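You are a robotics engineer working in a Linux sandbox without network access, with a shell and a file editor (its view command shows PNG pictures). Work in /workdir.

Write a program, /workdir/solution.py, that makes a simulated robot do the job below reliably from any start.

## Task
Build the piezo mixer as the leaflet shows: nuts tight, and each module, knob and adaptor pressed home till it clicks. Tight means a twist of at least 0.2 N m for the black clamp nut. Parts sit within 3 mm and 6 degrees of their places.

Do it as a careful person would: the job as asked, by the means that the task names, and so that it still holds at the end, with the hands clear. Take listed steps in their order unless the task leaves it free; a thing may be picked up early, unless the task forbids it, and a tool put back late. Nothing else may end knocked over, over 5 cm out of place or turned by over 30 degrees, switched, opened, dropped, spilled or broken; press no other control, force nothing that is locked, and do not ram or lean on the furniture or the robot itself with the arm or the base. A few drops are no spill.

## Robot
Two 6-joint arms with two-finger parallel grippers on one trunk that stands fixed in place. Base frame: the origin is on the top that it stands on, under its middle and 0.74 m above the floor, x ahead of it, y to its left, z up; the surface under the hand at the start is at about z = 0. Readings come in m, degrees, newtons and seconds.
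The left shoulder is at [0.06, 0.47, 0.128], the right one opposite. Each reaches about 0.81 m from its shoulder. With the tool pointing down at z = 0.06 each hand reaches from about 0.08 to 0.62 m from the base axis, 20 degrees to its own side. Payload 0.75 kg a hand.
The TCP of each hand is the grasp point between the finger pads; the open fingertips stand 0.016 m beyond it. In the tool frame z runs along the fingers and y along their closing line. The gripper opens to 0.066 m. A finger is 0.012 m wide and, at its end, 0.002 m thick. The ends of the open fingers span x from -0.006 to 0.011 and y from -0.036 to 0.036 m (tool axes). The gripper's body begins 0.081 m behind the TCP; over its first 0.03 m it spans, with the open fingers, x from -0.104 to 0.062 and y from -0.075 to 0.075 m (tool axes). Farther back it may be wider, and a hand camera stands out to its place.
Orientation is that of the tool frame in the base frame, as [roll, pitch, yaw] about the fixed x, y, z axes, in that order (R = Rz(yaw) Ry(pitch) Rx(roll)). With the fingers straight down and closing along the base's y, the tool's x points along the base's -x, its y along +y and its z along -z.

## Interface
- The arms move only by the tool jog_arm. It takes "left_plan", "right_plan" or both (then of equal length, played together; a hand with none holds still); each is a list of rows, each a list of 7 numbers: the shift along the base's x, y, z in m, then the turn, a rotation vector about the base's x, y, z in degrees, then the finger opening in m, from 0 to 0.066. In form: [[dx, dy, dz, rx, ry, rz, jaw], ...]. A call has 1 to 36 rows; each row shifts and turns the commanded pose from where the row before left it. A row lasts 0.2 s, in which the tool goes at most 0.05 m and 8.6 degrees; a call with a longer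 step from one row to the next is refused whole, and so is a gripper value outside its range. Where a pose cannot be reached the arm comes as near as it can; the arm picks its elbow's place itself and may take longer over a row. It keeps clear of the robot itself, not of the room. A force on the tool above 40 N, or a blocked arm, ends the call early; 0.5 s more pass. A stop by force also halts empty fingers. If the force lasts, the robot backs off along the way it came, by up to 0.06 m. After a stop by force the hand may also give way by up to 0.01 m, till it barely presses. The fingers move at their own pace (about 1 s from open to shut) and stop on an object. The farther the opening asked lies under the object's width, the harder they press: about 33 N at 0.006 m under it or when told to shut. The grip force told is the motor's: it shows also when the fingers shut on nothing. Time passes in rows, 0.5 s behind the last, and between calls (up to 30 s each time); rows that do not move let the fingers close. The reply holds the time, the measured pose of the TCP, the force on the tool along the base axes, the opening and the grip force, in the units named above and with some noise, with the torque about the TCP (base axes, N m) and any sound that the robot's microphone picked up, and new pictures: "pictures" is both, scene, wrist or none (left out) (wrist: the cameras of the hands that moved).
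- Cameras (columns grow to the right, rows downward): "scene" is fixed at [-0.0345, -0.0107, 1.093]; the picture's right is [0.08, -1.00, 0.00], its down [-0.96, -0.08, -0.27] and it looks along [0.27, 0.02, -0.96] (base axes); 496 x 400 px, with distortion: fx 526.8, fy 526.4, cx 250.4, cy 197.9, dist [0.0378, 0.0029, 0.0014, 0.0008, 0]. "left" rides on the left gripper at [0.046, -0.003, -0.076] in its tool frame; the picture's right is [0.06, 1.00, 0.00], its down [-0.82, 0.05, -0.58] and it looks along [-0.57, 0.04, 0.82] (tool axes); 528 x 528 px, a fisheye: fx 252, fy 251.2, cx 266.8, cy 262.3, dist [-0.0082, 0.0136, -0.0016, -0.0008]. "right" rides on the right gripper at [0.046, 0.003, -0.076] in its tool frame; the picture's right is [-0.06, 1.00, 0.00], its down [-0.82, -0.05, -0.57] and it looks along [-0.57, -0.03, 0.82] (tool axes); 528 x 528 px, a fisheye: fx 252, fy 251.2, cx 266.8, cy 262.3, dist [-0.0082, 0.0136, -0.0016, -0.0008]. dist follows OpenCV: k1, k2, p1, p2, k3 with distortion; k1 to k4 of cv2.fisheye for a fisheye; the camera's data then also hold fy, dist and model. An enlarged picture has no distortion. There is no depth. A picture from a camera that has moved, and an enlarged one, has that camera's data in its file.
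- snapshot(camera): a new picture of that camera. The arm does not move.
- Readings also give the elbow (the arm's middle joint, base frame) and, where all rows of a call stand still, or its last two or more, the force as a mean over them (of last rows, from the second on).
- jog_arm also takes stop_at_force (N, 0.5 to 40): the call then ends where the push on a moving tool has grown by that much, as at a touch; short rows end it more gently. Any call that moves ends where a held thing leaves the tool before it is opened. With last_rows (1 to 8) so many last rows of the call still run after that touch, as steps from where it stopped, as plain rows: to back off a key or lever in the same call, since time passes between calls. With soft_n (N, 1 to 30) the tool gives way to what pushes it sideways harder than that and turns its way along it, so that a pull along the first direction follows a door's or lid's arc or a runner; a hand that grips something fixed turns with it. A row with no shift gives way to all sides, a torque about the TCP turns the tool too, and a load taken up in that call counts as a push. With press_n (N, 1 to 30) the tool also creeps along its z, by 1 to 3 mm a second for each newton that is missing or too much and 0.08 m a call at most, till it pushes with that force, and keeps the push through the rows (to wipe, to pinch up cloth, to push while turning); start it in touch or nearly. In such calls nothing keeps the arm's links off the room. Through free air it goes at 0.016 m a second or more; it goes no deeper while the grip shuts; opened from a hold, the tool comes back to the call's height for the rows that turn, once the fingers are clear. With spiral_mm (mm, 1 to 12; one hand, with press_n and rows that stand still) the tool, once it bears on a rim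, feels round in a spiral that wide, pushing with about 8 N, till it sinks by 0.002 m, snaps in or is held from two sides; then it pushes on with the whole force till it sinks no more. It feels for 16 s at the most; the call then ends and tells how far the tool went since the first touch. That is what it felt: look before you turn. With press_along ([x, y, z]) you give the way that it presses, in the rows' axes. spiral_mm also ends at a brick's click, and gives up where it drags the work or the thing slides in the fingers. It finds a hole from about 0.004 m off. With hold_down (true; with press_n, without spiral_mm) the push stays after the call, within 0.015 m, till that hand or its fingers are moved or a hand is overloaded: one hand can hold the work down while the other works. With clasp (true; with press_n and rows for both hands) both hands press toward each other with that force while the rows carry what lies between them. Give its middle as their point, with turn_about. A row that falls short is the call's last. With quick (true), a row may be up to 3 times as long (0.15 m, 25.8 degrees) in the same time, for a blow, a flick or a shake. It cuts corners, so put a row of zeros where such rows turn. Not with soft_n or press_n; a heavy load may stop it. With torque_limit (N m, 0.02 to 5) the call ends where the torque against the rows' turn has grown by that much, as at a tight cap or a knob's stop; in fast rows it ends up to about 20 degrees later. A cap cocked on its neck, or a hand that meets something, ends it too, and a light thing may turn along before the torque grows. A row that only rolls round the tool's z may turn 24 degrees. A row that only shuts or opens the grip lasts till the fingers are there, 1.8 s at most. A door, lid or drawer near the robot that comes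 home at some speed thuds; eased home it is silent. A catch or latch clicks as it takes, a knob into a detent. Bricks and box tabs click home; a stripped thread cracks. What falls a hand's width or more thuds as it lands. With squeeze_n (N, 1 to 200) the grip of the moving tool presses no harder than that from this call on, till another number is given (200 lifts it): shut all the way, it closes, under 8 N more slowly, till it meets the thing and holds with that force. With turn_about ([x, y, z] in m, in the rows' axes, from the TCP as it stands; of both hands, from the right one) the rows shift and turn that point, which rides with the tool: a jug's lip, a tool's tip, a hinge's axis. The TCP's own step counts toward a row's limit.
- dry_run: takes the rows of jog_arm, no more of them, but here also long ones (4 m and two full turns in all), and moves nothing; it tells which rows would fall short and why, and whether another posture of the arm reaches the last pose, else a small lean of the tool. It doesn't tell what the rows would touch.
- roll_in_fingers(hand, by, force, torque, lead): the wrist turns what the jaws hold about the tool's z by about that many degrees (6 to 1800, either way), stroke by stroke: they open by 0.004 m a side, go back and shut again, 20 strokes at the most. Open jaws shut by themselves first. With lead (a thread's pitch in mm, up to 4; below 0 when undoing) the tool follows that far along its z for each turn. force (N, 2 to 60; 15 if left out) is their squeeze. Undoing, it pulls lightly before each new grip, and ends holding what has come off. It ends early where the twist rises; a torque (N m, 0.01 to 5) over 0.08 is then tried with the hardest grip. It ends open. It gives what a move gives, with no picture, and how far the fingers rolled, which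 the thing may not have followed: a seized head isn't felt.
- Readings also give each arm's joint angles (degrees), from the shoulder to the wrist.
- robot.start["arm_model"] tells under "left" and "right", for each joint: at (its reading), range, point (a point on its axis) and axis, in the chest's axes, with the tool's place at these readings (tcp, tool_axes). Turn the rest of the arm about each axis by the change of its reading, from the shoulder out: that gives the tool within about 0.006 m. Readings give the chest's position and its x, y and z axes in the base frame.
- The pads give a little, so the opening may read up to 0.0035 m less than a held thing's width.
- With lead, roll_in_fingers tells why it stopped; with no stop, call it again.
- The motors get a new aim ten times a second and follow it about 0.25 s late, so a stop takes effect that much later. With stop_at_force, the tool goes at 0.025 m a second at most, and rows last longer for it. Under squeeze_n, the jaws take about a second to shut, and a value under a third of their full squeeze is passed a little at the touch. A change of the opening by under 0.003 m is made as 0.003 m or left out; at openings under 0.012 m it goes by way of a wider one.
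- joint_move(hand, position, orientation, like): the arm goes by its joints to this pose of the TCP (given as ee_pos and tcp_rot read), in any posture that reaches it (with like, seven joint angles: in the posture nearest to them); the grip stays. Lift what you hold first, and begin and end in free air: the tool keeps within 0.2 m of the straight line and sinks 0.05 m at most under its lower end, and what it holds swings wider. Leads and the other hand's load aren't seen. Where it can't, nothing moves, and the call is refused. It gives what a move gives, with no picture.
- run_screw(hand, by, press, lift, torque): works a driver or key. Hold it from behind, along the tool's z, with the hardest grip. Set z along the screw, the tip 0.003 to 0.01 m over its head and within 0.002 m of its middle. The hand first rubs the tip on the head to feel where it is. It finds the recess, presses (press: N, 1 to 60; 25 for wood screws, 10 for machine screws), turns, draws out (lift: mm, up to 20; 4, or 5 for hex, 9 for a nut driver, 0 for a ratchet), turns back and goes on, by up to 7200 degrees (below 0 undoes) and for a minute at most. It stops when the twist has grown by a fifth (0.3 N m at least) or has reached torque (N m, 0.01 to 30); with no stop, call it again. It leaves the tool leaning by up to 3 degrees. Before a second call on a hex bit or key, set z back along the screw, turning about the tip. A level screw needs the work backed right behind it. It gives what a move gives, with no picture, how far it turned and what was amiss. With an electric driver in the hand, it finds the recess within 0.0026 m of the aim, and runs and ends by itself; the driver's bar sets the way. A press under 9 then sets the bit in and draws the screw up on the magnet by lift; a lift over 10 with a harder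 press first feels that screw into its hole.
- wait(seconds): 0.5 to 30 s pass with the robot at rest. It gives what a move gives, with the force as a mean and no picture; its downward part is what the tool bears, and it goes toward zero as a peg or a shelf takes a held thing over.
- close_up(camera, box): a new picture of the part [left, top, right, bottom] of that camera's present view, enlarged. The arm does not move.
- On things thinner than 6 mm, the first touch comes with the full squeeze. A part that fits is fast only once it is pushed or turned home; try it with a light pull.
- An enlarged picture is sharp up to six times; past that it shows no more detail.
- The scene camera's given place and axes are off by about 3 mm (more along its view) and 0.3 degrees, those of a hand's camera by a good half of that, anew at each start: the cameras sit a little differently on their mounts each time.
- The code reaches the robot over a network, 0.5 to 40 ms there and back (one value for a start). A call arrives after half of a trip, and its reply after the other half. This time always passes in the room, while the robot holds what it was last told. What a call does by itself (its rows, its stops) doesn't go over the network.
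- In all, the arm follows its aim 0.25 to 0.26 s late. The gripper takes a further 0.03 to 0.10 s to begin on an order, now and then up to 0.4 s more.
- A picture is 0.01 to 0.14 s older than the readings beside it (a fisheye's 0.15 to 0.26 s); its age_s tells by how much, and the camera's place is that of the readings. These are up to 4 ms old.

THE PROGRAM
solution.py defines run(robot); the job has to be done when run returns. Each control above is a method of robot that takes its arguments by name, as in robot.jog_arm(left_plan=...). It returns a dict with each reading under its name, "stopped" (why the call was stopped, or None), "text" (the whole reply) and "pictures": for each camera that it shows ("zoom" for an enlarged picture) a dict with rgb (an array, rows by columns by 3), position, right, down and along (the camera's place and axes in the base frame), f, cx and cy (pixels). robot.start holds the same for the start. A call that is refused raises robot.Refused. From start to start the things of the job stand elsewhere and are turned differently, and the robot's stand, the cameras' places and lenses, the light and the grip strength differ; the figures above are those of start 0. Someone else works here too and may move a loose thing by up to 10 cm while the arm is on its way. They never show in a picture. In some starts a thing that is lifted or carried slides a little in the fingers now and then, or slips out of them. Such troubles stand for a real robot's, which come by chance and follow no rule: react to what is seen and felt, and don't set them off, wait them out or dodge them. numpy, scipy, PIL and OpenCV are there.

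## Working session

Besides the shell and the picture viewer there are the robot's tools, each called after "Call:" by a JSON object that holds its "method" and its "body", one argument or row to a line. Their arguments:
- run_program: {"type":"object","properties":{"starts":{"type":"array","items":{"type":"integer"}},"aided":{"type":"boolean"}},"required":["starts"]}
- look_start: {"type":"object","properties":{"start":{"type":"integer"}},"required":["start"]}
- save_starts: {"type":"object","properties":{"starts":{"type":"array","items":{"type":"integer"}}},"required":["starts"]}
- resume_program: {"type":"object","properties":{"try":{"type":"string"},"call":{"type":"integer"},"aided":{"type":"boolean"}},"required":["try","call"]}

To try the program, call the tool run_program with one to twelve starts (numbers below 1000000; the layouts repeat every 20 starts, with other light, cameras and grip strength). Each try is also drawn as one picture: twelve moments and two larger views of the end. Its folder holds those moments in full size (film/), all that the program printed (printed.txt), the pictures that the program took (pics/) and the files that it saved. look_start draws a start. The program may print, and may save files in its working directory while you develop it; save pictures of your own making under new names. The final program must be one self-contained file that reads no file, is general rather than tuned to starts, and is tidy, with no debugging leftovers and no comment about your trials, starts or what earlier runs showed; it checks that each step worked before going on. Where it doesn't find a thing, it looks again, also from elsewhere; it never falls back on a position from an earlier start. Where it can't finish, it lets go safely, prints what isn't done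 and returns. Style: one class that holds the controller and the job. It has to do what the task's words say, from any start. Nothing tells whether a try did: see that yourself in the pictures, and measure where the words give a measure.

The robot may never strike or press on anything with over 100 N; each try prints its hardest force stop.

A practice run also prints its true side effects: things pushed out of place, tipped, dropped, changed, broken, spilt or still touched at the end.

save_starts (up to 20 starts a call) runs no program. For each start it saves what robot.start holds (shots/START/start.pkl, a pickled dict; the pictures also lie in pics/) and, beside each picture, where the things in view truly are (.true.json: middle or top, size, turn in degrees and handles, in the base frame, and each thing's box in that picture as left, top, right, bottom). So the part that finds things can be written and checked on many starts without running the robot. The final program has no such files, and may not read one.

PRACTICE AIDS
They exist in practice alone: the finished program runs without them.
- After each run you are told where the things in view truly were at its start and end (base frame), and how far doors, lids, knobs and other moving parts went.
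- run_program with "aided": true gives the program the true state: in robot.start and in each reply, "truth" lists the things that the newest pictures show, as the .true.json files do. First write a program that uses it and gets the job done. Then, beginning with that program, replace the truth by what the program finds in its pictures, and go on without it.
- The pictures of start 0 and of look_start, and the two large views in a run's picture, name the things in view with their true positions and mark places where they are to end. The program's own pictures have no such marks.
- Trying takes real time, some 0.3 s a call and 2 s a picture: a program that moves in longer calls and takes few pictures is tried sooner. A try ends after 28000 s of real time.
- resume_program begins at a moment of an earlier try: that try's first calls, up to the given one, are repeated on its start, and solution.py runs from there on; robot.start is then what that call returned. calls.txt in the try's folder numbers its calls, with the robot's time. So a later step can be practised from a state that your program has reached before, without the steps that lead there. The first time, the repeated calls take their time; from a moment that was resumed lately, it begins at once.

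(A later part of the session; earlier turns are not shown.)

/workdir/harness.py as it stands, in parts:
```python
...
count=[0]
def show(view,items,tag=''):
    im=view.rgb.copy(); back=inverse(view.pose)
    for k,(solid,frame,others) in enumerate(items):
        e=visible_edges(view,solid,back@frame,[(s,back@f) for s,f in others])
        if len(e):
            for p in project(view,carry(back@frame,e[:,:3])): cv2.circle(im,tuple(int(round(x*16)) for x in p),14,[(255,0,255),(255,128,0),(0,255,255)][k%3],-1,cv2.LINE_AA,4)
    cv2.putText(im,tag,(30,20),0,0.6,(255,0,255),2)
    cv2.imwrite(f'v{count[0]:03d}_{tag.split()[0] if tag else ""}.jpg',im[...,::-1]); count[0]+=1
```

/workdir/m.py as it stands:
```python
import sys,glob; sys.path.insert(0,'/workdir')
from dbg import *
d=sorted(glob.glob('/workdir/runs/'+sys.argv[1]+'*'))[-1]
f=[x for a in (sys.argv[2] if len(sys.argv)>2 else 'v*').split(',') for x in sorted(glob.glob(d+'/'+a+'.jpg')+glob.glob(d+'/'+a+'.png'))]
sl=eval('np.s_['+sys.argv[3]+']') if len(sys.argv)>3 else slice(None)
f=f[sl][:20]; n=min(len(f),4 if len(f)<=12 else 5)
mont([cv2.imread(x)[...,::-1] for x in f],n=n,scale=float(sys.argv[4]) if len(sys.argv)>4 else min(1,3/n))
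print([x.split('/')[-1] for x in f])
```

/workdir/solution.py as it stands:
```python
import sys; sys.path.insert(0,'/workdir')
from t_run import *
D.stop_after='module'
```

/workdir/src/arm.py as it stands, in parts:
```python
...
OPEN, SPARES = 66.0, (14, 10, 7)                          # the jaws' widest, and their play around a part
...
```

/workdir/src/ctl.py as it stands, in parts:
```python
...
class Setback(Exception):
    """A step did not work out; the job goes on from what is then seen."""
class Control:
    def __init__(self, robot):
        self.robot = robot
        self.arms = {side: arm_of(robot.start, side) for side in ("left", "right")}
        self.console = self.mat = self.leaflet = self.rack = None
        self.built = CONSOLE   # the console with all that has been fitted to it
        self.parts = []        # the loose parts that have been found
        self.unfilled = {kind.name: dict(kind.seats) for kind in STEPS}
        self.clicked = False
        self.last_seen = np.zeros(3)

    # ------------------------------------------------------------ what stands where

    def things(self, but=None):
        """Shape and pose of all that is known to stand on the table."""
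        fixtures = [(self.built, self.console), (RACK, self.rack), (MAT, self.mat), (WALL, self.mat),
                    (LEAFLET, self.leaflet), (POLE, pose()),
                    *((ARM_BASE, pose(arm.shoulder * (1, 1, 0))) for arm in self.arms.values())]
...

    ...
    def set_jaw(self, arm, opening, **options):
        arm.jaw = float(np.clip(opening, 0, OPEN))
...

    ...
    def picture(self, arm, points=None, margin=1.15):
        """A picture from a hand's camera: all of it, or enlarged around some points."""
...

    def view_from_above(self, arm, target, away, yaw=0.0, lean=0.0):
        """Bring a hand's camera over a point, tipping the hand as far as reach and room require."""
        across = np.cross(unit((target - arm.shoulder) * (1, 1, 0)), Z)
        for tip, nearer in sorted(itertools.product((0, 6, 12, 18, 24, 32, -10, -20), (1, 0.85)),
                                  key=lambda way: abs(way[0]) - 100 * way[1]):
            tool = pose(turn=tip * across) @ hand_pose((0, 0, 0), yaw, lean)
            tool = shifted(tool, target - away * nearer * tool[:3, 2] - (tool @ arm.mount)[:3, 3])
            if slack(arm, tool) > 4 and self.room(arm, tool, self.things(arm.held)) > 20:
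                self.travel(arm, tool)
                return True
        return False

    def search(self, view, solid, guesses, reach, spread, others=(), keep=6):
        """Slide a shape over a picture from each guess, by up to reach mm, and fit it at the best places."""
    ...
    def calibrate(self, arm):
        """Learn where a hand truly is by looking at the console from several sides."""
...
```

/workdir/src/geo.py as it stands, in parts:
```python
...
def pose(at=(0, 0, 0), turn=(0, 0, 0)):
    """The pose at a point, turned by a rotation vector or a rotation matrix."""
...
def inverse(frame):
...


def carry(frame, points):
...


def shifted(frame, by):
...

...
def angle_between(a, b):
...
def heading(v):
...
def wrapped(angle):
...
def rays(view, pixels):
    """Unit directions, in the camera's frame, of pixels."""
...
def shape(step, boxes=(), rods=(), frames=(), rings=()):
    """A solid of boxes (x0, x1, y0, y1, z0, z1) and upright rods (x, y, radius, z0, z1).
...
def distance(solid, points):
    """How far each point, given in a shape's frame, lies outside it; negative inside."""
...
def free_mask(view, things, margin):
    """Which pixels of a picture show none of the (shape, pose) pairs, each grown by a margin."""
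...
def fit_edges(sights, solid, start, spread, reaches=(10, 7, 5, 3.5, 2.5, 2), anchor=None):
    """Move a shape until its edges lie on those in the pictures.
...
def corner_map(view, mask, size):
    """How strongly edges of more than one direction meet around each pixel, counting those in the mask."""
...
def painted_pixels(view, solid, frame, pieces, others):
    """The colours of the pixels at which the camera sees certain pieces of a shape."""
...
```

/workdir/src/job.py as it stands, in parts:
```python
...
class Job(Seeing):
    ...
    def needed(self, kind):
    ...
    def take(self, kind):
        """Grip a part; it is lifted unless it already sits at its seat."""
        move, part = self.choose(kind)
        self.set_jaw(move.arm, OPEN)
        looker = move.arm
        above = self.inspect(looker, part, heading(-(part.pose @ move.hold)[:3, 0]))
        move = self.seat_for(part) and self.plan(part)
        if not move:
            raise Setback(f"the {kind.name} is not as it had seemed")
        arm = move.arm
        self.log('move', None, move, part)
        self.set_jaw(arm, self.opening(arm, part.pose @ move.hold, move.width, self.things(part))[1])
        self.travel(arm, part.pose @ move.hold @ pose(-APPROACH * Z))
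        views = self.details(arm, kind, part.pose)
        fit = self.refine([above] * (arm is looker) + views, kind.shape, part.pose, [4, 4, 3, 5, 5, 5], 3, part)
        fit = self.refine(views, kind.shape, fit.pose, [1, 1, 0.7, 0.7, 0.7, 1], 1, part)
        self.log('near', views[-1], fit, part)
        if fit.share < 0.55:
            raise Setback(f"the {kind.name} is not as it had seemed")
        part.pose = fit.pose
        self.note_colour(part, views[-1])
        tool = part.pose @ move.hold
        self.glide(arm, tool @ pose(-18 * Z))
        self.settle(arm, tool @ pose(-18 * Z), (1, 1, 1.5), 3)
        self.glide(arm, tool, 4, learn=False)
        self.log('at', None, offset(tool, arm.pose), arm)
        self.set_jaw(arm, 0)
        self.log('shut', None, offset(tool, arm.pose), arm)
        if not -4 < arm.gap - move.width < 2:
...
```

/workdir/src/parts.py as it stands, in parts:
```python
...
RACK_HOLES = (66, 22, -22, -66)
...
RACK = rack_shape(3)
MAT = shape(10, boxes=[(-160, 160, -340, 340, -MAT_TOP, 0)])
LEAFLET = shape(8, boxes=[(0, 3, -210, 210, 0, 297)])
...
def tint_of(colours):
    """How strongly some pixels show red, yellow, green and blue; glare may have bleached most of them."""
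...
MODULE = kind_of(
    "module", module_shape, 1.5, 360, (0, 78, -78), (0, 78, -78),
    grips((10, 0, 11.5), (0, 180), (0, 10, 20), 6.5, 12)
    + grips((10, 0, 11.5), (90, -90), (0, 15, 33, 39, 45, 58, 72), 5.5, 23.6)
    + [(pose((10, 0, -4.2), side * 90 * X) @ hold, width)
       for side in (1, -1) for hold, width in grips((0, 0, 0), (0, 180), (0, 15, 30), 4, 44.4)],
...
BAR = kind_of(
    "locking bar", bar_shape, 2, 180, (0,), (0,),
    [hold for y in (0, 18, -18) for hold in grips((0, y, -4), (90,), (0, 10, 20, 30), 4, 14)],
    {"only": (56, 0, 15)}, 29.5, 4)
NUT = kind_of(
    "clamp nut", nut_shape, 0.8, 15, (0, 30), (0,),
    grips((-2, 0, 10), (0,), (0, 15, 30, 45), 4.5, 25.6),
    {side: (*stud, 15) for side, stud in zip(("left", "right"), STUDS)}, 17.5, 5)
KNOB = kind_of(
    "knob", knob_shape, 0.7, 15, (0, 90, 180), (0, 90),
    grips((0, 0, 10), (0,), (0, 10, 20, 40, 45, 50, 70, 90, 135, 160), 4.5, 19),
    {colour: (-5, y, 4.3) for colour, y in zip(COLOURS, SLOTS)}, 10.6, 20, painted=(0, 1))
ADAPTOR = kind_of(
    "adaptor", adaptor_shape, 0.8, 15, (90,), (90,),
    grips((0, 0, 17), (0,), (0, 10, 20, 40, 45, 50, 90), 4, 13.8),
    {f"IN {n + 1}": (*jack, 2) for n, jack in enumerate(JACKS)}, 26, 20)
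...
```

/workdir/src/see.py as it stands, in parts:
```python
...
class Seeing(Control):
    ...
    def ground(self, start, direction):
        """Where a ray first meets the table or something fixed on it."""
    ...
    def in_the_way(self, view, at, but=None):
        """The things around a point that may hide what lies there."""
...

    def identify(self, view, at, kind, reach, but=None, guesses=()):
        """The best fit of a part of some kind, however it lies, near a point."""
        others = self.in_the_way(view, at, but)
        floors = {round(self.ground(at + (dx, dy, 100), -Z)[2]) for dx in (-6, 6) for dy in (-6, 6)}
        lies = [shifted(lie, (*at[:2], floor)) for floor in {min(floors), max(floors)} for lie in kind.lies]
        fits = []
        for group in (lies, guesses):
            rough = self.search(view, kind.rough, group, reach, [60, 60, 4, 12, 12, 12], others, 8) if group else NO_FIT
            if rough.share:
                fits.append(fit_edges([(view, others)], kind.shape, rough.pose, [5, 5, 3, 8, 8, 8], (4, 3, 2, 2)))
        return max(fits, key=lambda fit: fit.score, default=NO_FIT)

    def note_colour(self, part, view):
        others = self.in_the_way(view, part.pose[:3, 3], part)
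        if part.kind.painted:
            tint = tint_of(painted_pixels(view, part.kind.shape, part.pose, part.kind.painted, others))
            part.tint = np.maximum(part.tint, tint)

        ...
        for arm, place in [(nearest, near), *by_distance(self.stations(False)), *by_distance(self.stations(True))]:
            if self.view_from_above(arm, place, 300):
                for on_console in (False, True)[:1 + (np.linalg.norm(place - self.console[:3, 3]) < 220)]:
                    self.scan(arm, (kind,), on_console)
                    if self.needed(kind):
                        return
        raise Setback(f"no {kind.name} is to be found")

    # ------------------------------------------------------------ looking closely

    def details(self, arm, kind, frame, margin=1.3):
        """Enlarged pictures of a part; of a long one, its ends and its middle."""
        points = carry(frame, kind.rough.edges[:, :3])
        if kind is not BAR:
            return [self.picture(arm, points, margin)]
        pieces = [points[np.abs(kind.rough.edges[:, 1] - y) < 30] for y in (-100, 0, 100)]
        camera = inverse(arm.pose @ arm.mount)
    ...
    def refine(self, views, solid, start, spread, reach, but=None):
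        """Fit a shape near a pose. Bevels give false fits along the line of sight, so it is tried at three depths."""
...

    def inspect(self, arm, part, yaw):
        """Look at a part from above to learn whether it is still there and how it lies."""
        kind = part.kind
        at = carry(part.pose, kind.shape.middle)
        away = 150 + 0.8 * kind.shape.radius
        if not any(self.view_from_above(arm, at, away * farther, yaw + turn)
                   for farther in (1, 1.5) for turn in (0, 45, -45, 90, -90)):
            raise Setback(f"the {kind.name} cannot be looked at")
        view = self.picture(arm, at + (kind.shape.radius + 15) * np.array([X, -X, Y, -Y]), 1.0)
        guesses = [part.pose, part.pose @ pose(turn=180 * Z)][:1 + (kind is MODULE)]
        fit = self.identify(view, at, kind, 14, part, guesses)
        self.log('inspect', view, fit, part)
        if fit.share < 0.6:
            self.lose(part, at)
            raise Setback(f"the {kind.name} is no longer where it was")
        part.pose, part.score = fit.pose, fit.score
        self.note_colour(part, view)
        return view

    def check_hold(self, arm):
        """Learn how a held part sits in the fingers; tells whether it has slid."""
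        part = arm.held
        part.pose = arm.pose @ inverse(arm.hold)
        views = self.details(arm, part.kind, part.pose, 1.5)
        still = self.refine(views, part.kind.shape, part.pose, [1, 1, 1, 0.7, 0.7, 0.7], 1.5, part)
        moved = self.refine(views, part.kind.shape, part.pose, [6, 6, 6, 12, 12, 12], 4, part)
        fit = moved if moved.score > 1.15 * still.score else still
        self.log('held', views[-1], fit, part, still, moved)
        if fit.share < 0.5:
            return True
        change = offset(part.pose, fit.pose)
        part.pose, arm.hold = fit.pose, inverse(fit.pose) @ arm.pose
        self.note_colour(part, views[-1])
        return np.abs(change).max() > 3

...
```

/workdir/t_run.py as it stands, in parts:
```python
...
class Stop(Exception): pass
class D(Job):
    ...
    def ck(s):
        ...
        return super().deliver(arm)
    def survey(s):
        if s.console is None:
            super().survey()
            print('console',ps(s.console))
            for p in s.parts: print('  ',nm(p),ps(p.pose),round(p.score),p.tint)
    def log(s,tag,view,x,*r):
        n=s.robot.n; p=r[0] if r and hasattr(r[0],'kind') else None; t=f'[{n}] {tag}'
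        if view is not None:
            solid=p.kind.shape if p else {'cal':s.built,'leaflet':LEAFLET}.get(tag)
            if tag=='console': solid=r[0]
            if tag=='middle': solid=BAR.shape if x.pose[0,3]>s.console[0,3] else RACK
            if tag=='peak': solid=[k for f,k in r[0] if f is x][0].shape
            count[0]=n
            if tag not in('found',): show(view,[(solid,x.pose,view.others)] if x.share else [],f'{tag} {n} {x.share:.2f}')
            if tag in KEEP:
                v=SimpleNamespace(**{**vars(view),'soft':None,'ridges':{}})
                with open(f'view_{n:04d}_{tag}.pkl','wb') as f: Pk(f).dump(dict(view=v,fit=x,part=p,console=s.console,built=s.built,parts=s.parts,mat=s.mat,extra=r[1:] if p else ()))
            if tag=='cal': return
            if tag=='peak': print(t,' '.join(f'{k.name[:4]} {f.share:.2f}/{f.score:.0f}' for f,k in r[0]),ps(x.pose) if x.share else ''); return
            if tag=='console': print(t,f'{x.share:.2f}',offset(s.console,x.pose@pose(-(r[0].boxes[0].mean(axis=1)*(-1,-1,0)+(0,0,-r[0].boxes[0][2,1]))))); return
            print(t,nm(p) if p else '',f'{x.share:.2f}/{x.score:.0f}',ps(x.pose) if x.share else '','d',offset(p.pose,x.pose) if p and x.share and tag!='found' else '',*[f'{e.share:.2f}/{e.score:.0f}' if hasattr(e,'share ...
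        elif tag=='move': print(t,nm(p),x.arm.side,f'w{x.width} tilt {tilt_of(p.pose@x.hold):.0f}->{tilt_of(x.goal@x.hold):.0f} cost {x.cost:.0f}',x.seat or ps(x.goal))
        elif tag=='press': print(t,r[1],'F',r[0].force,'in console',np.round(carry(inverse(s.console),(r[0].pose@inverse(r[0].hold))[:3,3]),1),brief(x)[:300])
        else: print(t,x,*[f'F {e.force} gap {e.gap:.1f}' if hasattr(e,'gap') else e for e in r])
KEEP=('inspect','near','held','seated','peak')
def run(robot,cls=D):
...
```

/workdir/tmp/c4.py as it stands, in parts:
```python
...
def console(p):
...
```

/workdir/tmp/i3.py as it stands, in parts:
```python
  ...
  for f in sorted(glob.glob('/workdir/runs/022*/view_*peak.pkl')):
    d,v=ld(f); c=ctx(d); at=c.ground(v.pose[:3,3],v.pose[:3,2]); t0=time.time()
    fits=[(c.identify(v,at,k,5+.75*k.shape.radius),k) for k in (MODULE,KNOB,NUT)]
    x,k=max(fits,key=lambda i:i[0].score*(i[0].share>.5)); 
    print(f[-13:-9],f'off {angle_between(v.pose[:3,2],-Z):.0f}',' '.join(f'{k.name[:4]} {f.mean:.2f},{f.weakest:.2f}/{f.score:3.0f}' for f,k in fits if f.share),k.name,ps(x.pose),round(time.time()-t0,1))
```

```bash
cd /workdir; sed -i 's/k.name,ps(x.pose),round/k.name,x.share and ps(x.pose),round/; s/at=c.ground(v.pose\[:3,3\],v.pose\[:3,2\])/at=c.ground(v.pose[:3,3],unit(d["fit"].pose[:3,3]-v.pose[:3,3]))/' tmp/i3.py; python tmp/i3.py
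```

```text
0050 off 45 modu 0.79,0.74/ 99 knob 0.46,0.36/  5 clam 0.35,0.33/  5 module [ 371.6 -273.1   24.9] tilt 5 yaw 0 0.8
0051 off 45 modu 0.36,0.35/ 14 knob 0.54,0.47/ 12 clam 0.35,0.31/  4 knob [ 434.8 -370.1   24. ] tilt 88 yaw -90 1.3
0052 off 45 modu 0.52,0.31/ 19 knob 0.58,0.51/ 15 clam 0.41,0.35/  7 knob [ 403.8 -214.1   17.4] tilt 99 yaw -5 0.9
0053 off 45 modu 0.55,0.43/ 35 knob 0.50,0.44/  8 clam 0.38,0.37/  6 module [ 376.6 -207.8   28.7] tilt 4 yaw 176 0.9
0054 off 45 modu 0.80,0.74/140 knob 0.57,0.51/ 12 clam 0.50,0.44/ 12 module [ 371.3 -207.9   30.2] tilt 4 yaw -4 0.8
0055 off 45 modu 0.43,0.36/ 23 knob 0.75,0.55/ 27 clam 0.38,0.29/  5 knob [ 473.9 -113.5   17.6] tilt 99 yaw -90 0.9
0058 off 36 modu 0.43,0.32/ 19 knob 0.49,0.46/ 11 clam 0.29,0.24/  3 module [ 299.9 -381.6   13.3] tilt 72 yaw -2 1.1
0059 off 36 modu 0.34,0.26/ 10 knob 0.17,0.08/  0 clam 0.16,0.10/  0 module [ 361.  -420.5   26.4] tilt 10 yaw -91 0.7
0060 off 36 modu 0.46,0.34/ 29 knob 0.68,0.63/ 30 clam 0.44,0.38/  9 knob [ 337.6 -316.7   24.9] tilt 178 yaw 0 0.7
0061 off 36 modu 0.41,0.30/ 20 knob 0.38,0.24/  5 clam 0.81,0.72/ 64 clamp nut [ 431.8 -348.4    3.5] tilt 1 yaw 0 0.7
0062 off 36 modu 0.41,0.33/ 18 knob 0.83,0.78/ 57 clam 0.46,0.43/ 10 knob [ 194.2 -236.7    7.2] tilt 0 yaw 0 0.8
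0063 off 36 modu 0.42,0.27/ 13 knob 0.40,0.35/  6 clam 0.91,0.85/ 80 clamp nut [ 281.5 -342.     5.4] tilt 2 yaw -0 0.7
0064 off 36 modu 0.43,0.38/ 36 knob 0.56,0.13/  4 clam 0.30,0.27/  3 module [ 519.2 -227.6   20.3] tilt 74 yaw -88 0.7
0065 off 36 modu 0.36,0.24/ 12 knob 0.50,0.08/  2 clam 0.33,0.24/  3 module [ 558.  -256.1   28.4] tilt 92 yaw -178 0.7
0066 off 36 modu 0.51,0.19/  5 module [455.5  26.5  31.1] tilt 61 yaw 89 0.3
0069 off 36 modu 0.45,0.41/ 42 knob 0.36,0.30/  4 clam 0.56,0.39/ 10 module [ 513.4 -226.6   28.4] tilt 57 yaw 91 1.1
0070 off 36 modu 0.36,0.11/  5 knob 0.52,0.19/  3 clam 0.35,0.17/  2 module [ 135.7 -390.7   20.3] tilt 80 yaw -45 0.7
0071 off 36 modu 0.44,0.34/ 25 knob 0.56,0.10/  4 clam 0.38,0.32/  6 module [ 624.  -257.    15.5] tilt 85 yaw 5 0.7
0072 off 36 modu 0.46,0.41/ 41 knob 0.34,0.24/  4 clam 0.34,0.15/  2 module [ 513.4 -226.4   28.5] tilt 57 yaw 91 0.7
0073 off 36 modu 0.50,0.42/ 34 knob 0.47,0.38/ 10 clam 0.39,0.36/  7 module [ 610.6 -257.9   22.9] tilt 88 yaw -178 0.7
0077 off 46 modu 0.68,0.38/ 61 knob 0.60,0.51/ 17 clam 0.42,0.36/  7 module [429.7 317.4  29.9] tilt 79 yaw 170 0.7
0078 off 46 modu 0.59,0.46/ 59 knob 0.49,0.45/ 10 clam 0.50,0.45/ 14 module [407.8 321.5  16.1] tilt 78 yaw -10 0.8
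0079 off 46 modu 0.83,0.82/233 knob 0.63,0.60/ 23 clam 0.51,0.45/ 13 module [427.2 317.9  17.3] tilt 78 yaw 170 0.8
0080 off 46 modu 0.53,0.52/ 41 knob 0.46,0.41/  7 clam 0.45,0.40/ 10 module [392.5 189.2  22. ] tilt 70 yaw 3 0.8
0081 off 46 modu 0.36,0.33/ 19 knob 0.50,0.32/  8 clam 0.34,0.31/  4 module [496.4 578.2  17. ] tilt 88 yaw -91 0.8
0082 off 46 modu 0.38,0.32/ 18 knob 0.50,0.34/  8 clam 0.36,0.34/  5 module [492.7 579.2  23.4] tilt 9 yaw -87 0.8
0083 off 46 modu 0.68,0.49/ 70 knob 0.62,0.50/ 14 clam 0.39,0.36/  6 module [375.5 190.1  30.5] tilt 2 yaw 2 0.9
0084 off 46 modu 0.44,0.41/ 29 knob 0.44,0.36/  6 clam 0.48,0.42/ 10 module [383.1 105.   21.9] tilt 82 yaw 3 0.9
0085 off 46 modu 0.42,0.40/ 27 knob 0.45,0.42/  8 clam 0.40,0.37/  7 module [387.9 104.5  20.2] tilt 78 yaw 9 0.9
0086 off 46 modu 0.36,0.31/ 18 knob 0.43,0.34/  8 clam 0.37,0.24/  4 module [545.6 153.2  23.5] tilt 4 yaw 179 0.7
0089 off 36 modu 0.73,0.69/170 knob 0.44,0.41/ 11 clam 0.40,0.34/  7 module [372.  126.7  35.1] tilt 0 yaw 5 0.8
0090 off 36 modu 0.80,0.74/196 knob 0.63,0.39/ 13 clam 0.50,0.44/ 15 module [372.3 191.2  33. ] tilt 2 yaw 3 0.7
0091 off 36 modu 0.48,0.45/ 30 knob 0.80,0.69/ 44 clam 0.49,0.47/ 14 knob [221.9 258.3   9.3] tilt 0 yaw 0 0.8
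0092 off 36 modu 0.27,0.23/  6 knob 0.79,0.73/ 53 clam 0.46,0.45/ 12 knob [255.8 353.    1.5] tilt 1 yaw -0 0.8
0093 off 36 modu 0.75,0.71/188 knob 0.47,0.29/  6 clam 0.46,0.43/ 11 module [372.2 126.6  34.9] tilt 0 yaw 5 0.7
0094 off 36 modu 0.43,0.41/ 25 knob 0.88,0.78/ 58 clam 0.38,0.27/  4 knob [310.9 322.9  -1.7] tilt 6 yaw -0 0.7
0095 off 36 modu 0.75,0.70/183 knob 0.45,0.42/ 12 clam 0.44,0.34/  7 module [372.1 126.7  35.2] tilt 0 yaw 5 0.7
0096 off 36 modu 0.32,0.28/ 13 knob 0.35,0.31/  4 clam 0.37,0.31/  5 module [410.7 579.4  14.7] tilt 81 yaw -90 0.7
0097 off 36 modu 0.43,0.36/ 25 knob 0.45,0.41/ 10 clam 0.32,0.29/  4 module [366.2 328.2  28.2] tilt 81 yaw 91 1.0
0098 off 36 modu 0.33,0.28/ 12 knob 0.39,0.37/  6 clam 0.30,0.25/  2 module [358.1 487.2  21.5] tilt 1 yaw -90 0.7
0099 off 36 modu 0.79,0.78/274 knob 0.47,0.41/  9 clam 0.38,0.33/  7 module [427.1 317.9  17. ] tilt 78 yaw 170 0.7
0102 off 36 modu 0.44,0.23/ 19 knob 0.69,0.57/ 24 clam 0.45,0.43/ 11 knob [171.6 218.7  10.2] tilt 100 yaw -89 0.7
0103 off 36 modu 0.42,0.19/ 14 knob 0.74,0.53/ 25 clam 0.42,0.39/  9 knob [171.9 260.7   6.7] tilt 100 yaw -90 0.7
0104 off 36 modu 0.35,0.34/ 17 knob 0.69,0.51/ 21 clam 0.50,0.45/ 14 knob [172.3 198.3   6.4] tilt 100 yaw -90 0.7
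0105 off 36 modu 0.46,0.43/ 34 knob 0.64,0.60/ 22 clam 0.43,0.39/  9 knob [149.6 286.   27.7] tilt 82 yaw 91 0.7
0106 off 36 modu 0.47,0.43/ 36 knob 0.61,0.49/ 21 clam 0.45,0.44/ 12 knob [164.6 199.1  -0.6] tilt 87 yaw -179 1.0
```

```bash
cd /workdir; python m.py 022 'v*leaflet,v*middle' : 1
```

```text
['v043_leaflet.jpg', 'v045_middle.jpg', 'v047_middle.jpg']
```

View /workdir/tmp/m.png

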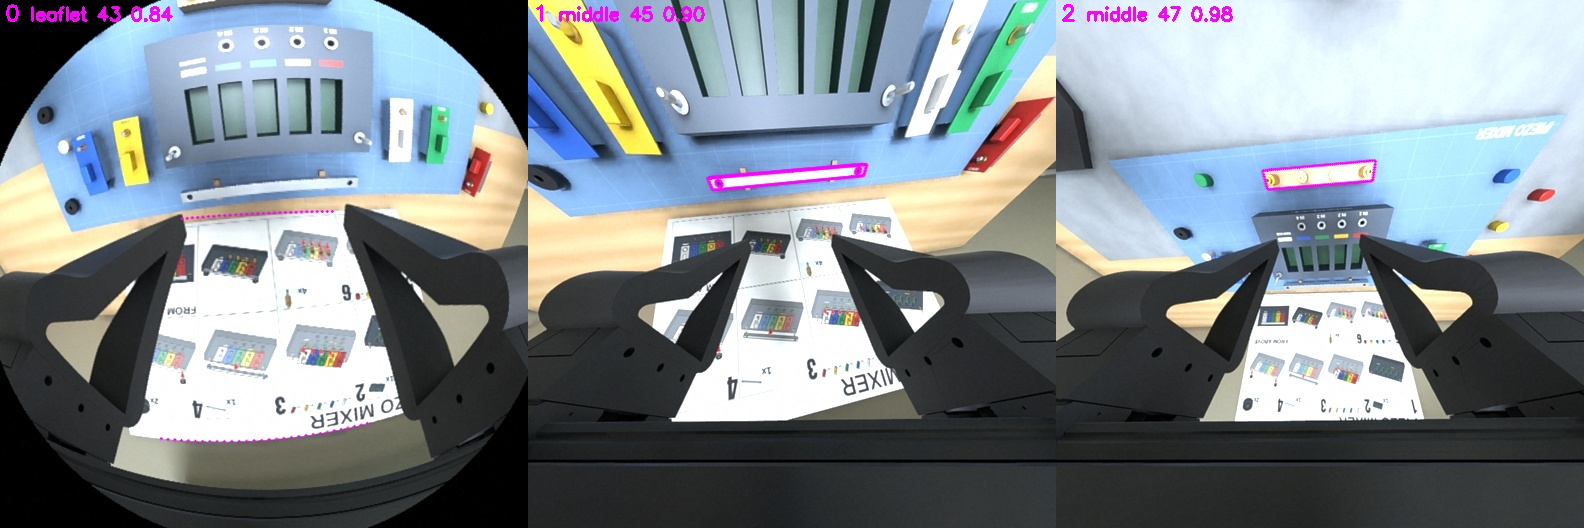

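```bash
cd /workdir; python - <<'E'
a=open('src/ctl.py').read()
a=a.replace('''    def view_from_above(self, arm, target, away, yaw=0.0, lean=0.0):
        """Bring a hand's camera over a point, tipping the hand as far as reach and room require."""''','''    def view_from_above(self, arm, target, away, yaw=0.0, lean=0.0, ahead=0.0):
        """Bring a hand's camera over a point, tipping the hand as far as reach and room require.

        ahead is the angle by which the point lies off the fingers' direction, toward the picture's middle.
        """''')
a=a.replace("tool = shifted(tool, target - away * nearer * tool[:3, 2] - (tool @ arm.mount)[:3, 3])",
"sight = (tool @ pose(turn=-ahead * Y))[:3, 2]\n            tool = shifted(tool, target - away * nearer * sight - (tool @ arm.mount)[:3, 3])")
open('src/ctl.py','w').write(a)

a=open('src/see.py').read()
i=a.index("    def note_colour("); j=a.index("    # ------------------------------------------------------------ looking closely")
a=a[:i]+'''    def note_colour(self, part, view, frame):
        if part.kind.painted:
            others = self.in_the_way(view, frame[:3, 3], part)
            tint = tint_of(painted_pixels(view, part.kind.shape, frame, part.kind.painted, others))
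            part.tint = np.maximum(part.tint, tint)

    def add_part(self, kind, fit):
        """Enter a part that was seen, unless a better find takes up its place."""
        middle = carry(fit.pose, [kind.shape.middle])
        rivals = [part for part in self.parts if distance(part.kind.shape, carry(inverse(part.pose), middle))[0] < 2
                  or distance(kind.shape, carry(inverse(fit.pose) @ part.pose, [part.kind.shape.middle]))[0] < 2]
        part = SimpleNamespace(kind=kind, pose=fit.pose, score=fit.score, tint=np.zeros(4), misses=0, width=0)
        if all(rival.score < fit.score for rival in rivals):
            self.parts = [other for other in self.parts if not any(other is rival for rival in rivals)] + [part]
        return part

    def lose(self, part, near):
        self.parts = [other for other in self.parts if other is not part]
        self.last_seen = near

    def looks_at(self, at, radius):
        """Close pictures of a place from one side after another, by a hand that is free."""
        free = [arm for arm in self.arms.values() if not arm.held]
        arm = min(free, key=lambda arm: np.linalg.norm(at - arm.shoulder) + 80 * arm.parked)
        self.set_jaw(arm, OPEN)
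        for turn in (40, -40, -120, 120, 0, 180):
            if self.view_from_above(arm, at, 190, wrapped(heading(at - arm.shoulder) + turn), ahead=18):
                yield self.picture(arm, at + radius * np.array([X, -X, Y, -Y]), 1.0)

    def examine(self, at, kinds):
        """Find out what lies near a point. A part counts if its shape fits the pictures from two sides."""
        looks = self.looks_at(at + 10 * Z, 10 + 1.3 * max(kind.shape.radius for kind in kinds))
        views, finds = [], []
        for view in itertools.islice(looks, 2):
            views.append(view)
            fits = [(kind, self.identify(view, at, kind, 6 + 0.75 * kind.shape.radius)) for kind in kinds]
            self.log('look', view, max(fits, key=lambda f: f[1].score)[1], fits, at)
            finds += [(kind, fit) for kind, fit in fits if fit.share > 0.52]
            if not finds:
                return
        verdicts = []
        for kind, fit in finds:
            fits = [fit]
            for view in views + views[::-1][1:]:
                fits.append(self.refine([view], kind.shape, fits[-1].pose, [2, 2, 2, 4, 4, 4], 3))
            shares = [fit.share for fit in fits[-2:]]
            self.log('both', None, kind.name, np.round(shares, 2), [round(fit.score) for fit in fits[-2:]], fits[-1].pose[:3, 3], round(fits[-1].pose[2, 2], 2))
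            if len(views) == 2 and min(shares) > 0.55 and np.mean(shares) > 0.66:
                verdicts.append((fits[-1].score + fits[-2].score, kind, fits[-2:]))
        if verdicts:
            score, kind, fits = max(verdicts, key=lambda verdict: verdict[0])
            part = self.add_part(kind, SimpleNamespace(pose=max(fits, key=lambda fit: fit.score).pose, score=score))
            for view, fit in zip(views, fits[::-1]):
                self.note_colour(part, view, fit.pose)
                self.log('found', view, fit, part)

    def scan(self, view, kinds, on_console=False):
        """Examine everything in a picture from above that is not accounted for."""
        skip = (MAT, LEAFLET, self.built) if on_console else (MAT, LEAFLET)
        unknown = lambda: free_mask(view, [thing for thing in self.things() if not any(thing[0] is s for s in skip)], 7)
        free = free_mask(view, view.others, 2) * free_mask(view, [(LEAFLET, self.leaflet)], 15)
        corners = corner_map(view, free * unknown(), 5)
        for _ in range(40):
            row, column = np.unravel_index(corners.argmax(), corners.shape)
            if corners[row, column] < 0.13:
                break
            cv2.circle(corners, (int(column), int(row)), 10, 0, -1)
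            ray = view.pose[:3, :3] @ rays(view, (column, row))[0]
            at = self.ground(view.pose[:3, 3], ray)
            if (-90 < at[0] < 680 and abs(at[1]) < 550 and angle_between(ray, -Z) < 42
                    and all(np.linalg.norm(at - other) > 14 for other in self.examined)):
                self.examined.append(at)
                self.examine(at, kinds)
                corners *= unknown()

    def survey_middle(self, arm):
        """Find the bar and the rack with its adaptors, which are laid out around the console."""
        for x, solid in ((124, BAR.shape), (-125, RACK)):
            guess = self.console @ pose((x, 0, -17.5 if x > 0 else -7.5))
            self.view_from_above(arm, guess[:3, 3], 250, ahead=10)
            view = self.picture(arm, carry(guess, solid.edges[:, :3]), 1.2)
            fit = self.search(view, solid, [guess @ pose(turn=yaw * Z) for yaw in (0, -3, 3, -6, 6)], 25,
                              [30, 30, 1, 0.5, 0.5, 4], [(self.built, self.console)])
            self.log('middle', view, fit)
            if solid is RACK:
                self.rack = fit.pose if fit.share > 0.5 else guess
                for y in RACK_HOLES:
                    self.add_part(ADAPTOR, SimpleNamespace(pose=self.rack @ pose(y * Y), score=0))
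            elif fit.share > 0.6:
                self.add_part(BAR, fit)

    def stations(self, wide):
        """The places over which the cameras are held to search the table, and by which hand."""
        far = self.mat[0, 3] + 150
        rows = [(x, 280) for x in np.linspace(far, 80, 3)]
        if wide:
            rows = [(x, y) for x in np.linspace(40, far + 60, 4) for y in (110, 400)]
        return [(arm, np.array([x, y * arm.sign, 10])) for arm in self.arms.values() for x, y in rows]

    def survey(self):
        views = []
        for arm in self.arms.values():
            self.calibrate(arm)
            views += [self.picture(arm) for other, place in self.stations(False)
                      if other is arm and self.view_from_above(arm, place, 330)]
        self.survey_middle(arm)
        fit = fit_edges([(view, view.others) for view in views], LEAFLET, self.leaflet, [12, 15, 1, 0.3, 3, 2],
                        np.geomspace(22, 2, 9))
        self.leaflet = fit.pose
        for view in views: self.log('leaflet', view, fit)
        for view in views[::-1]:
            self.scan(view, (MODULE, KNOB, NUT))

    def hunt(self, kind):
        """Search until a part of some kind that is still needed turns up, beginning where one was last seen."""
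        near = self.last_seen * (1, 1, 0) + 10 * Z
        nearest = min(self.arms.values(), key=lambda arm: np.linalg.norm(arm.shoulder - near))
        by_distance = lambda places: sorted(places, key=lambda place: np.linalg.norm(place[1] - near))
        self.examined = []
        for arm, place in [(nearest, near), *by_distance(self.stations(False)), *by_distance(self.stations(True))]:
            if self.view_from_above(arm, place, 300):
                view = self.picture(arm)
                for on_console in (False, True)[:1 + (np.linalg.norm(place - self.console[:3, 3]) < 220)]:
                    self.scan(view, (kind,), on_console)
                    if self.needed(kind):
                        return
        raise Setback(f"no {kind.name} is to be found")

'''+a[j:]
i=a.index("    def inspect("); j=a.index("    def check_hold(")
a=a[:i]+a[j:]
a=a.replace("self.note_colour(part, views[-1])","self.note_colour(part, views[-1], part.pose)")
a=a.replace("def identify(self, view, at, kind, reach, but=None, guesses=()):","def identify(self, view, at, kind, reach):").replace("others = self.in_the_way(view, at, but)\n        floors","others = self.in_the_way(view, at)\n        floors")
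i=a.index("        fits = []\n        for group in"); j=a.index("    def note_colour")
a=a[:i]+'''        rough = self.search(view, kind.rough, lies, reach, [60, 60, 4, 12, 12, 12], others, 8)
        return fit_edges([(view, others)], kind.shape, rough.pose, [5, 5, 3, 8, 8, 8], (4, 3, 2, 2)) if rough.share else rough

'''+a[j:]
open('src/see.py','w').write(a)

a=open('src/job.py').read()
i=a.index("        self.set_jaw(move.arm, OPEN)\n"); j=a.index("        arm = move.arm\n")
a=a[:i]+a[j:]
a=a.replace("self.refine([above] * (arm is looker) + views, kind.shape, part.pose, [4, 4, 3, 5, 5, 5], 3, part)","self.refine(views, kind.shape, part.pose, [4, 4, 2, 4, 4, 5], 5, part)")
a=a.replace('''        if fit.share < 0.55:
            raise Setback(f"the {kind.name} is not as it had seemed")''','''        if fit.share < 0.55:
            self.lose(part, part.pose[:3, 3])
            raise Setback(f"the {kind.name} is not where it had been")''')
a=a.replace("self.note_colour(part, views[-1])","self.note_colour(part, views[-1], part.pose)")
open('src/job.py','w').write(a)
a=open('src/ctl.py').read()
a=a.replace("        self.last_seen = np.zeros(3)\n","        self.last_seen = np.zeros(3)\n        self.examined = []\n")
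open('src/ctl.py','w').write(a)

a=open('t_run.py').read()
a=a.replace("tag=='peak': solid=[k for f,k in r[0] if f is x][0].shape","tag=='look': solid=[k for k,f in r[0] if f is x][0].shape")
a=a.replace("if tag not in('found',): show","show").replace("if tag=='peak': print(t,' '.join(f'{k.name[:4]} {f.share:.2f}/{f.score:.0f}' for f,k in r[0]),","if tag=='look': print(t,np.round(r[1]),' '.join(f'{k.name[:4]} {f.share:.2f}/{f.score:.0f}' for k,f in r[0]),")
a=a.replace("'seated','peak')","'seated','look')").replace("extra=r[1:] if p else ()","extra=r[1:]").replace("f'v{count[0]:03d}_","f'v{count[0]:04d}_")
a=a.replace("            count[0]=n\n","            count[0]=n\n            if tag in('leaflet','found'): s.k=getattr(s,'k',0)+1; tag0=tag; tag=f'{tag}{s.k:02d}'\n")
a=a.replace("    def survey(s):","    def survey(s):\n        if s.console is None: s._survey()\n        if s.stop_after=='survey': s.ck(); raise Stop()\n    def _survey(s):").replace("super().survey()","Job.survey(s)")
a=a.replace("and tag!='found'","and 'found' not in tag")
open('t_run.py','w').write(a)
E
sed -i "s/f'v{count\[0\]:03d}_/f'v{count[0]:04d}_/" harness.py; sed -i "s/'module'/'survey'/" solution.py; python -c "import solution"
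```

```text
(no output)
```

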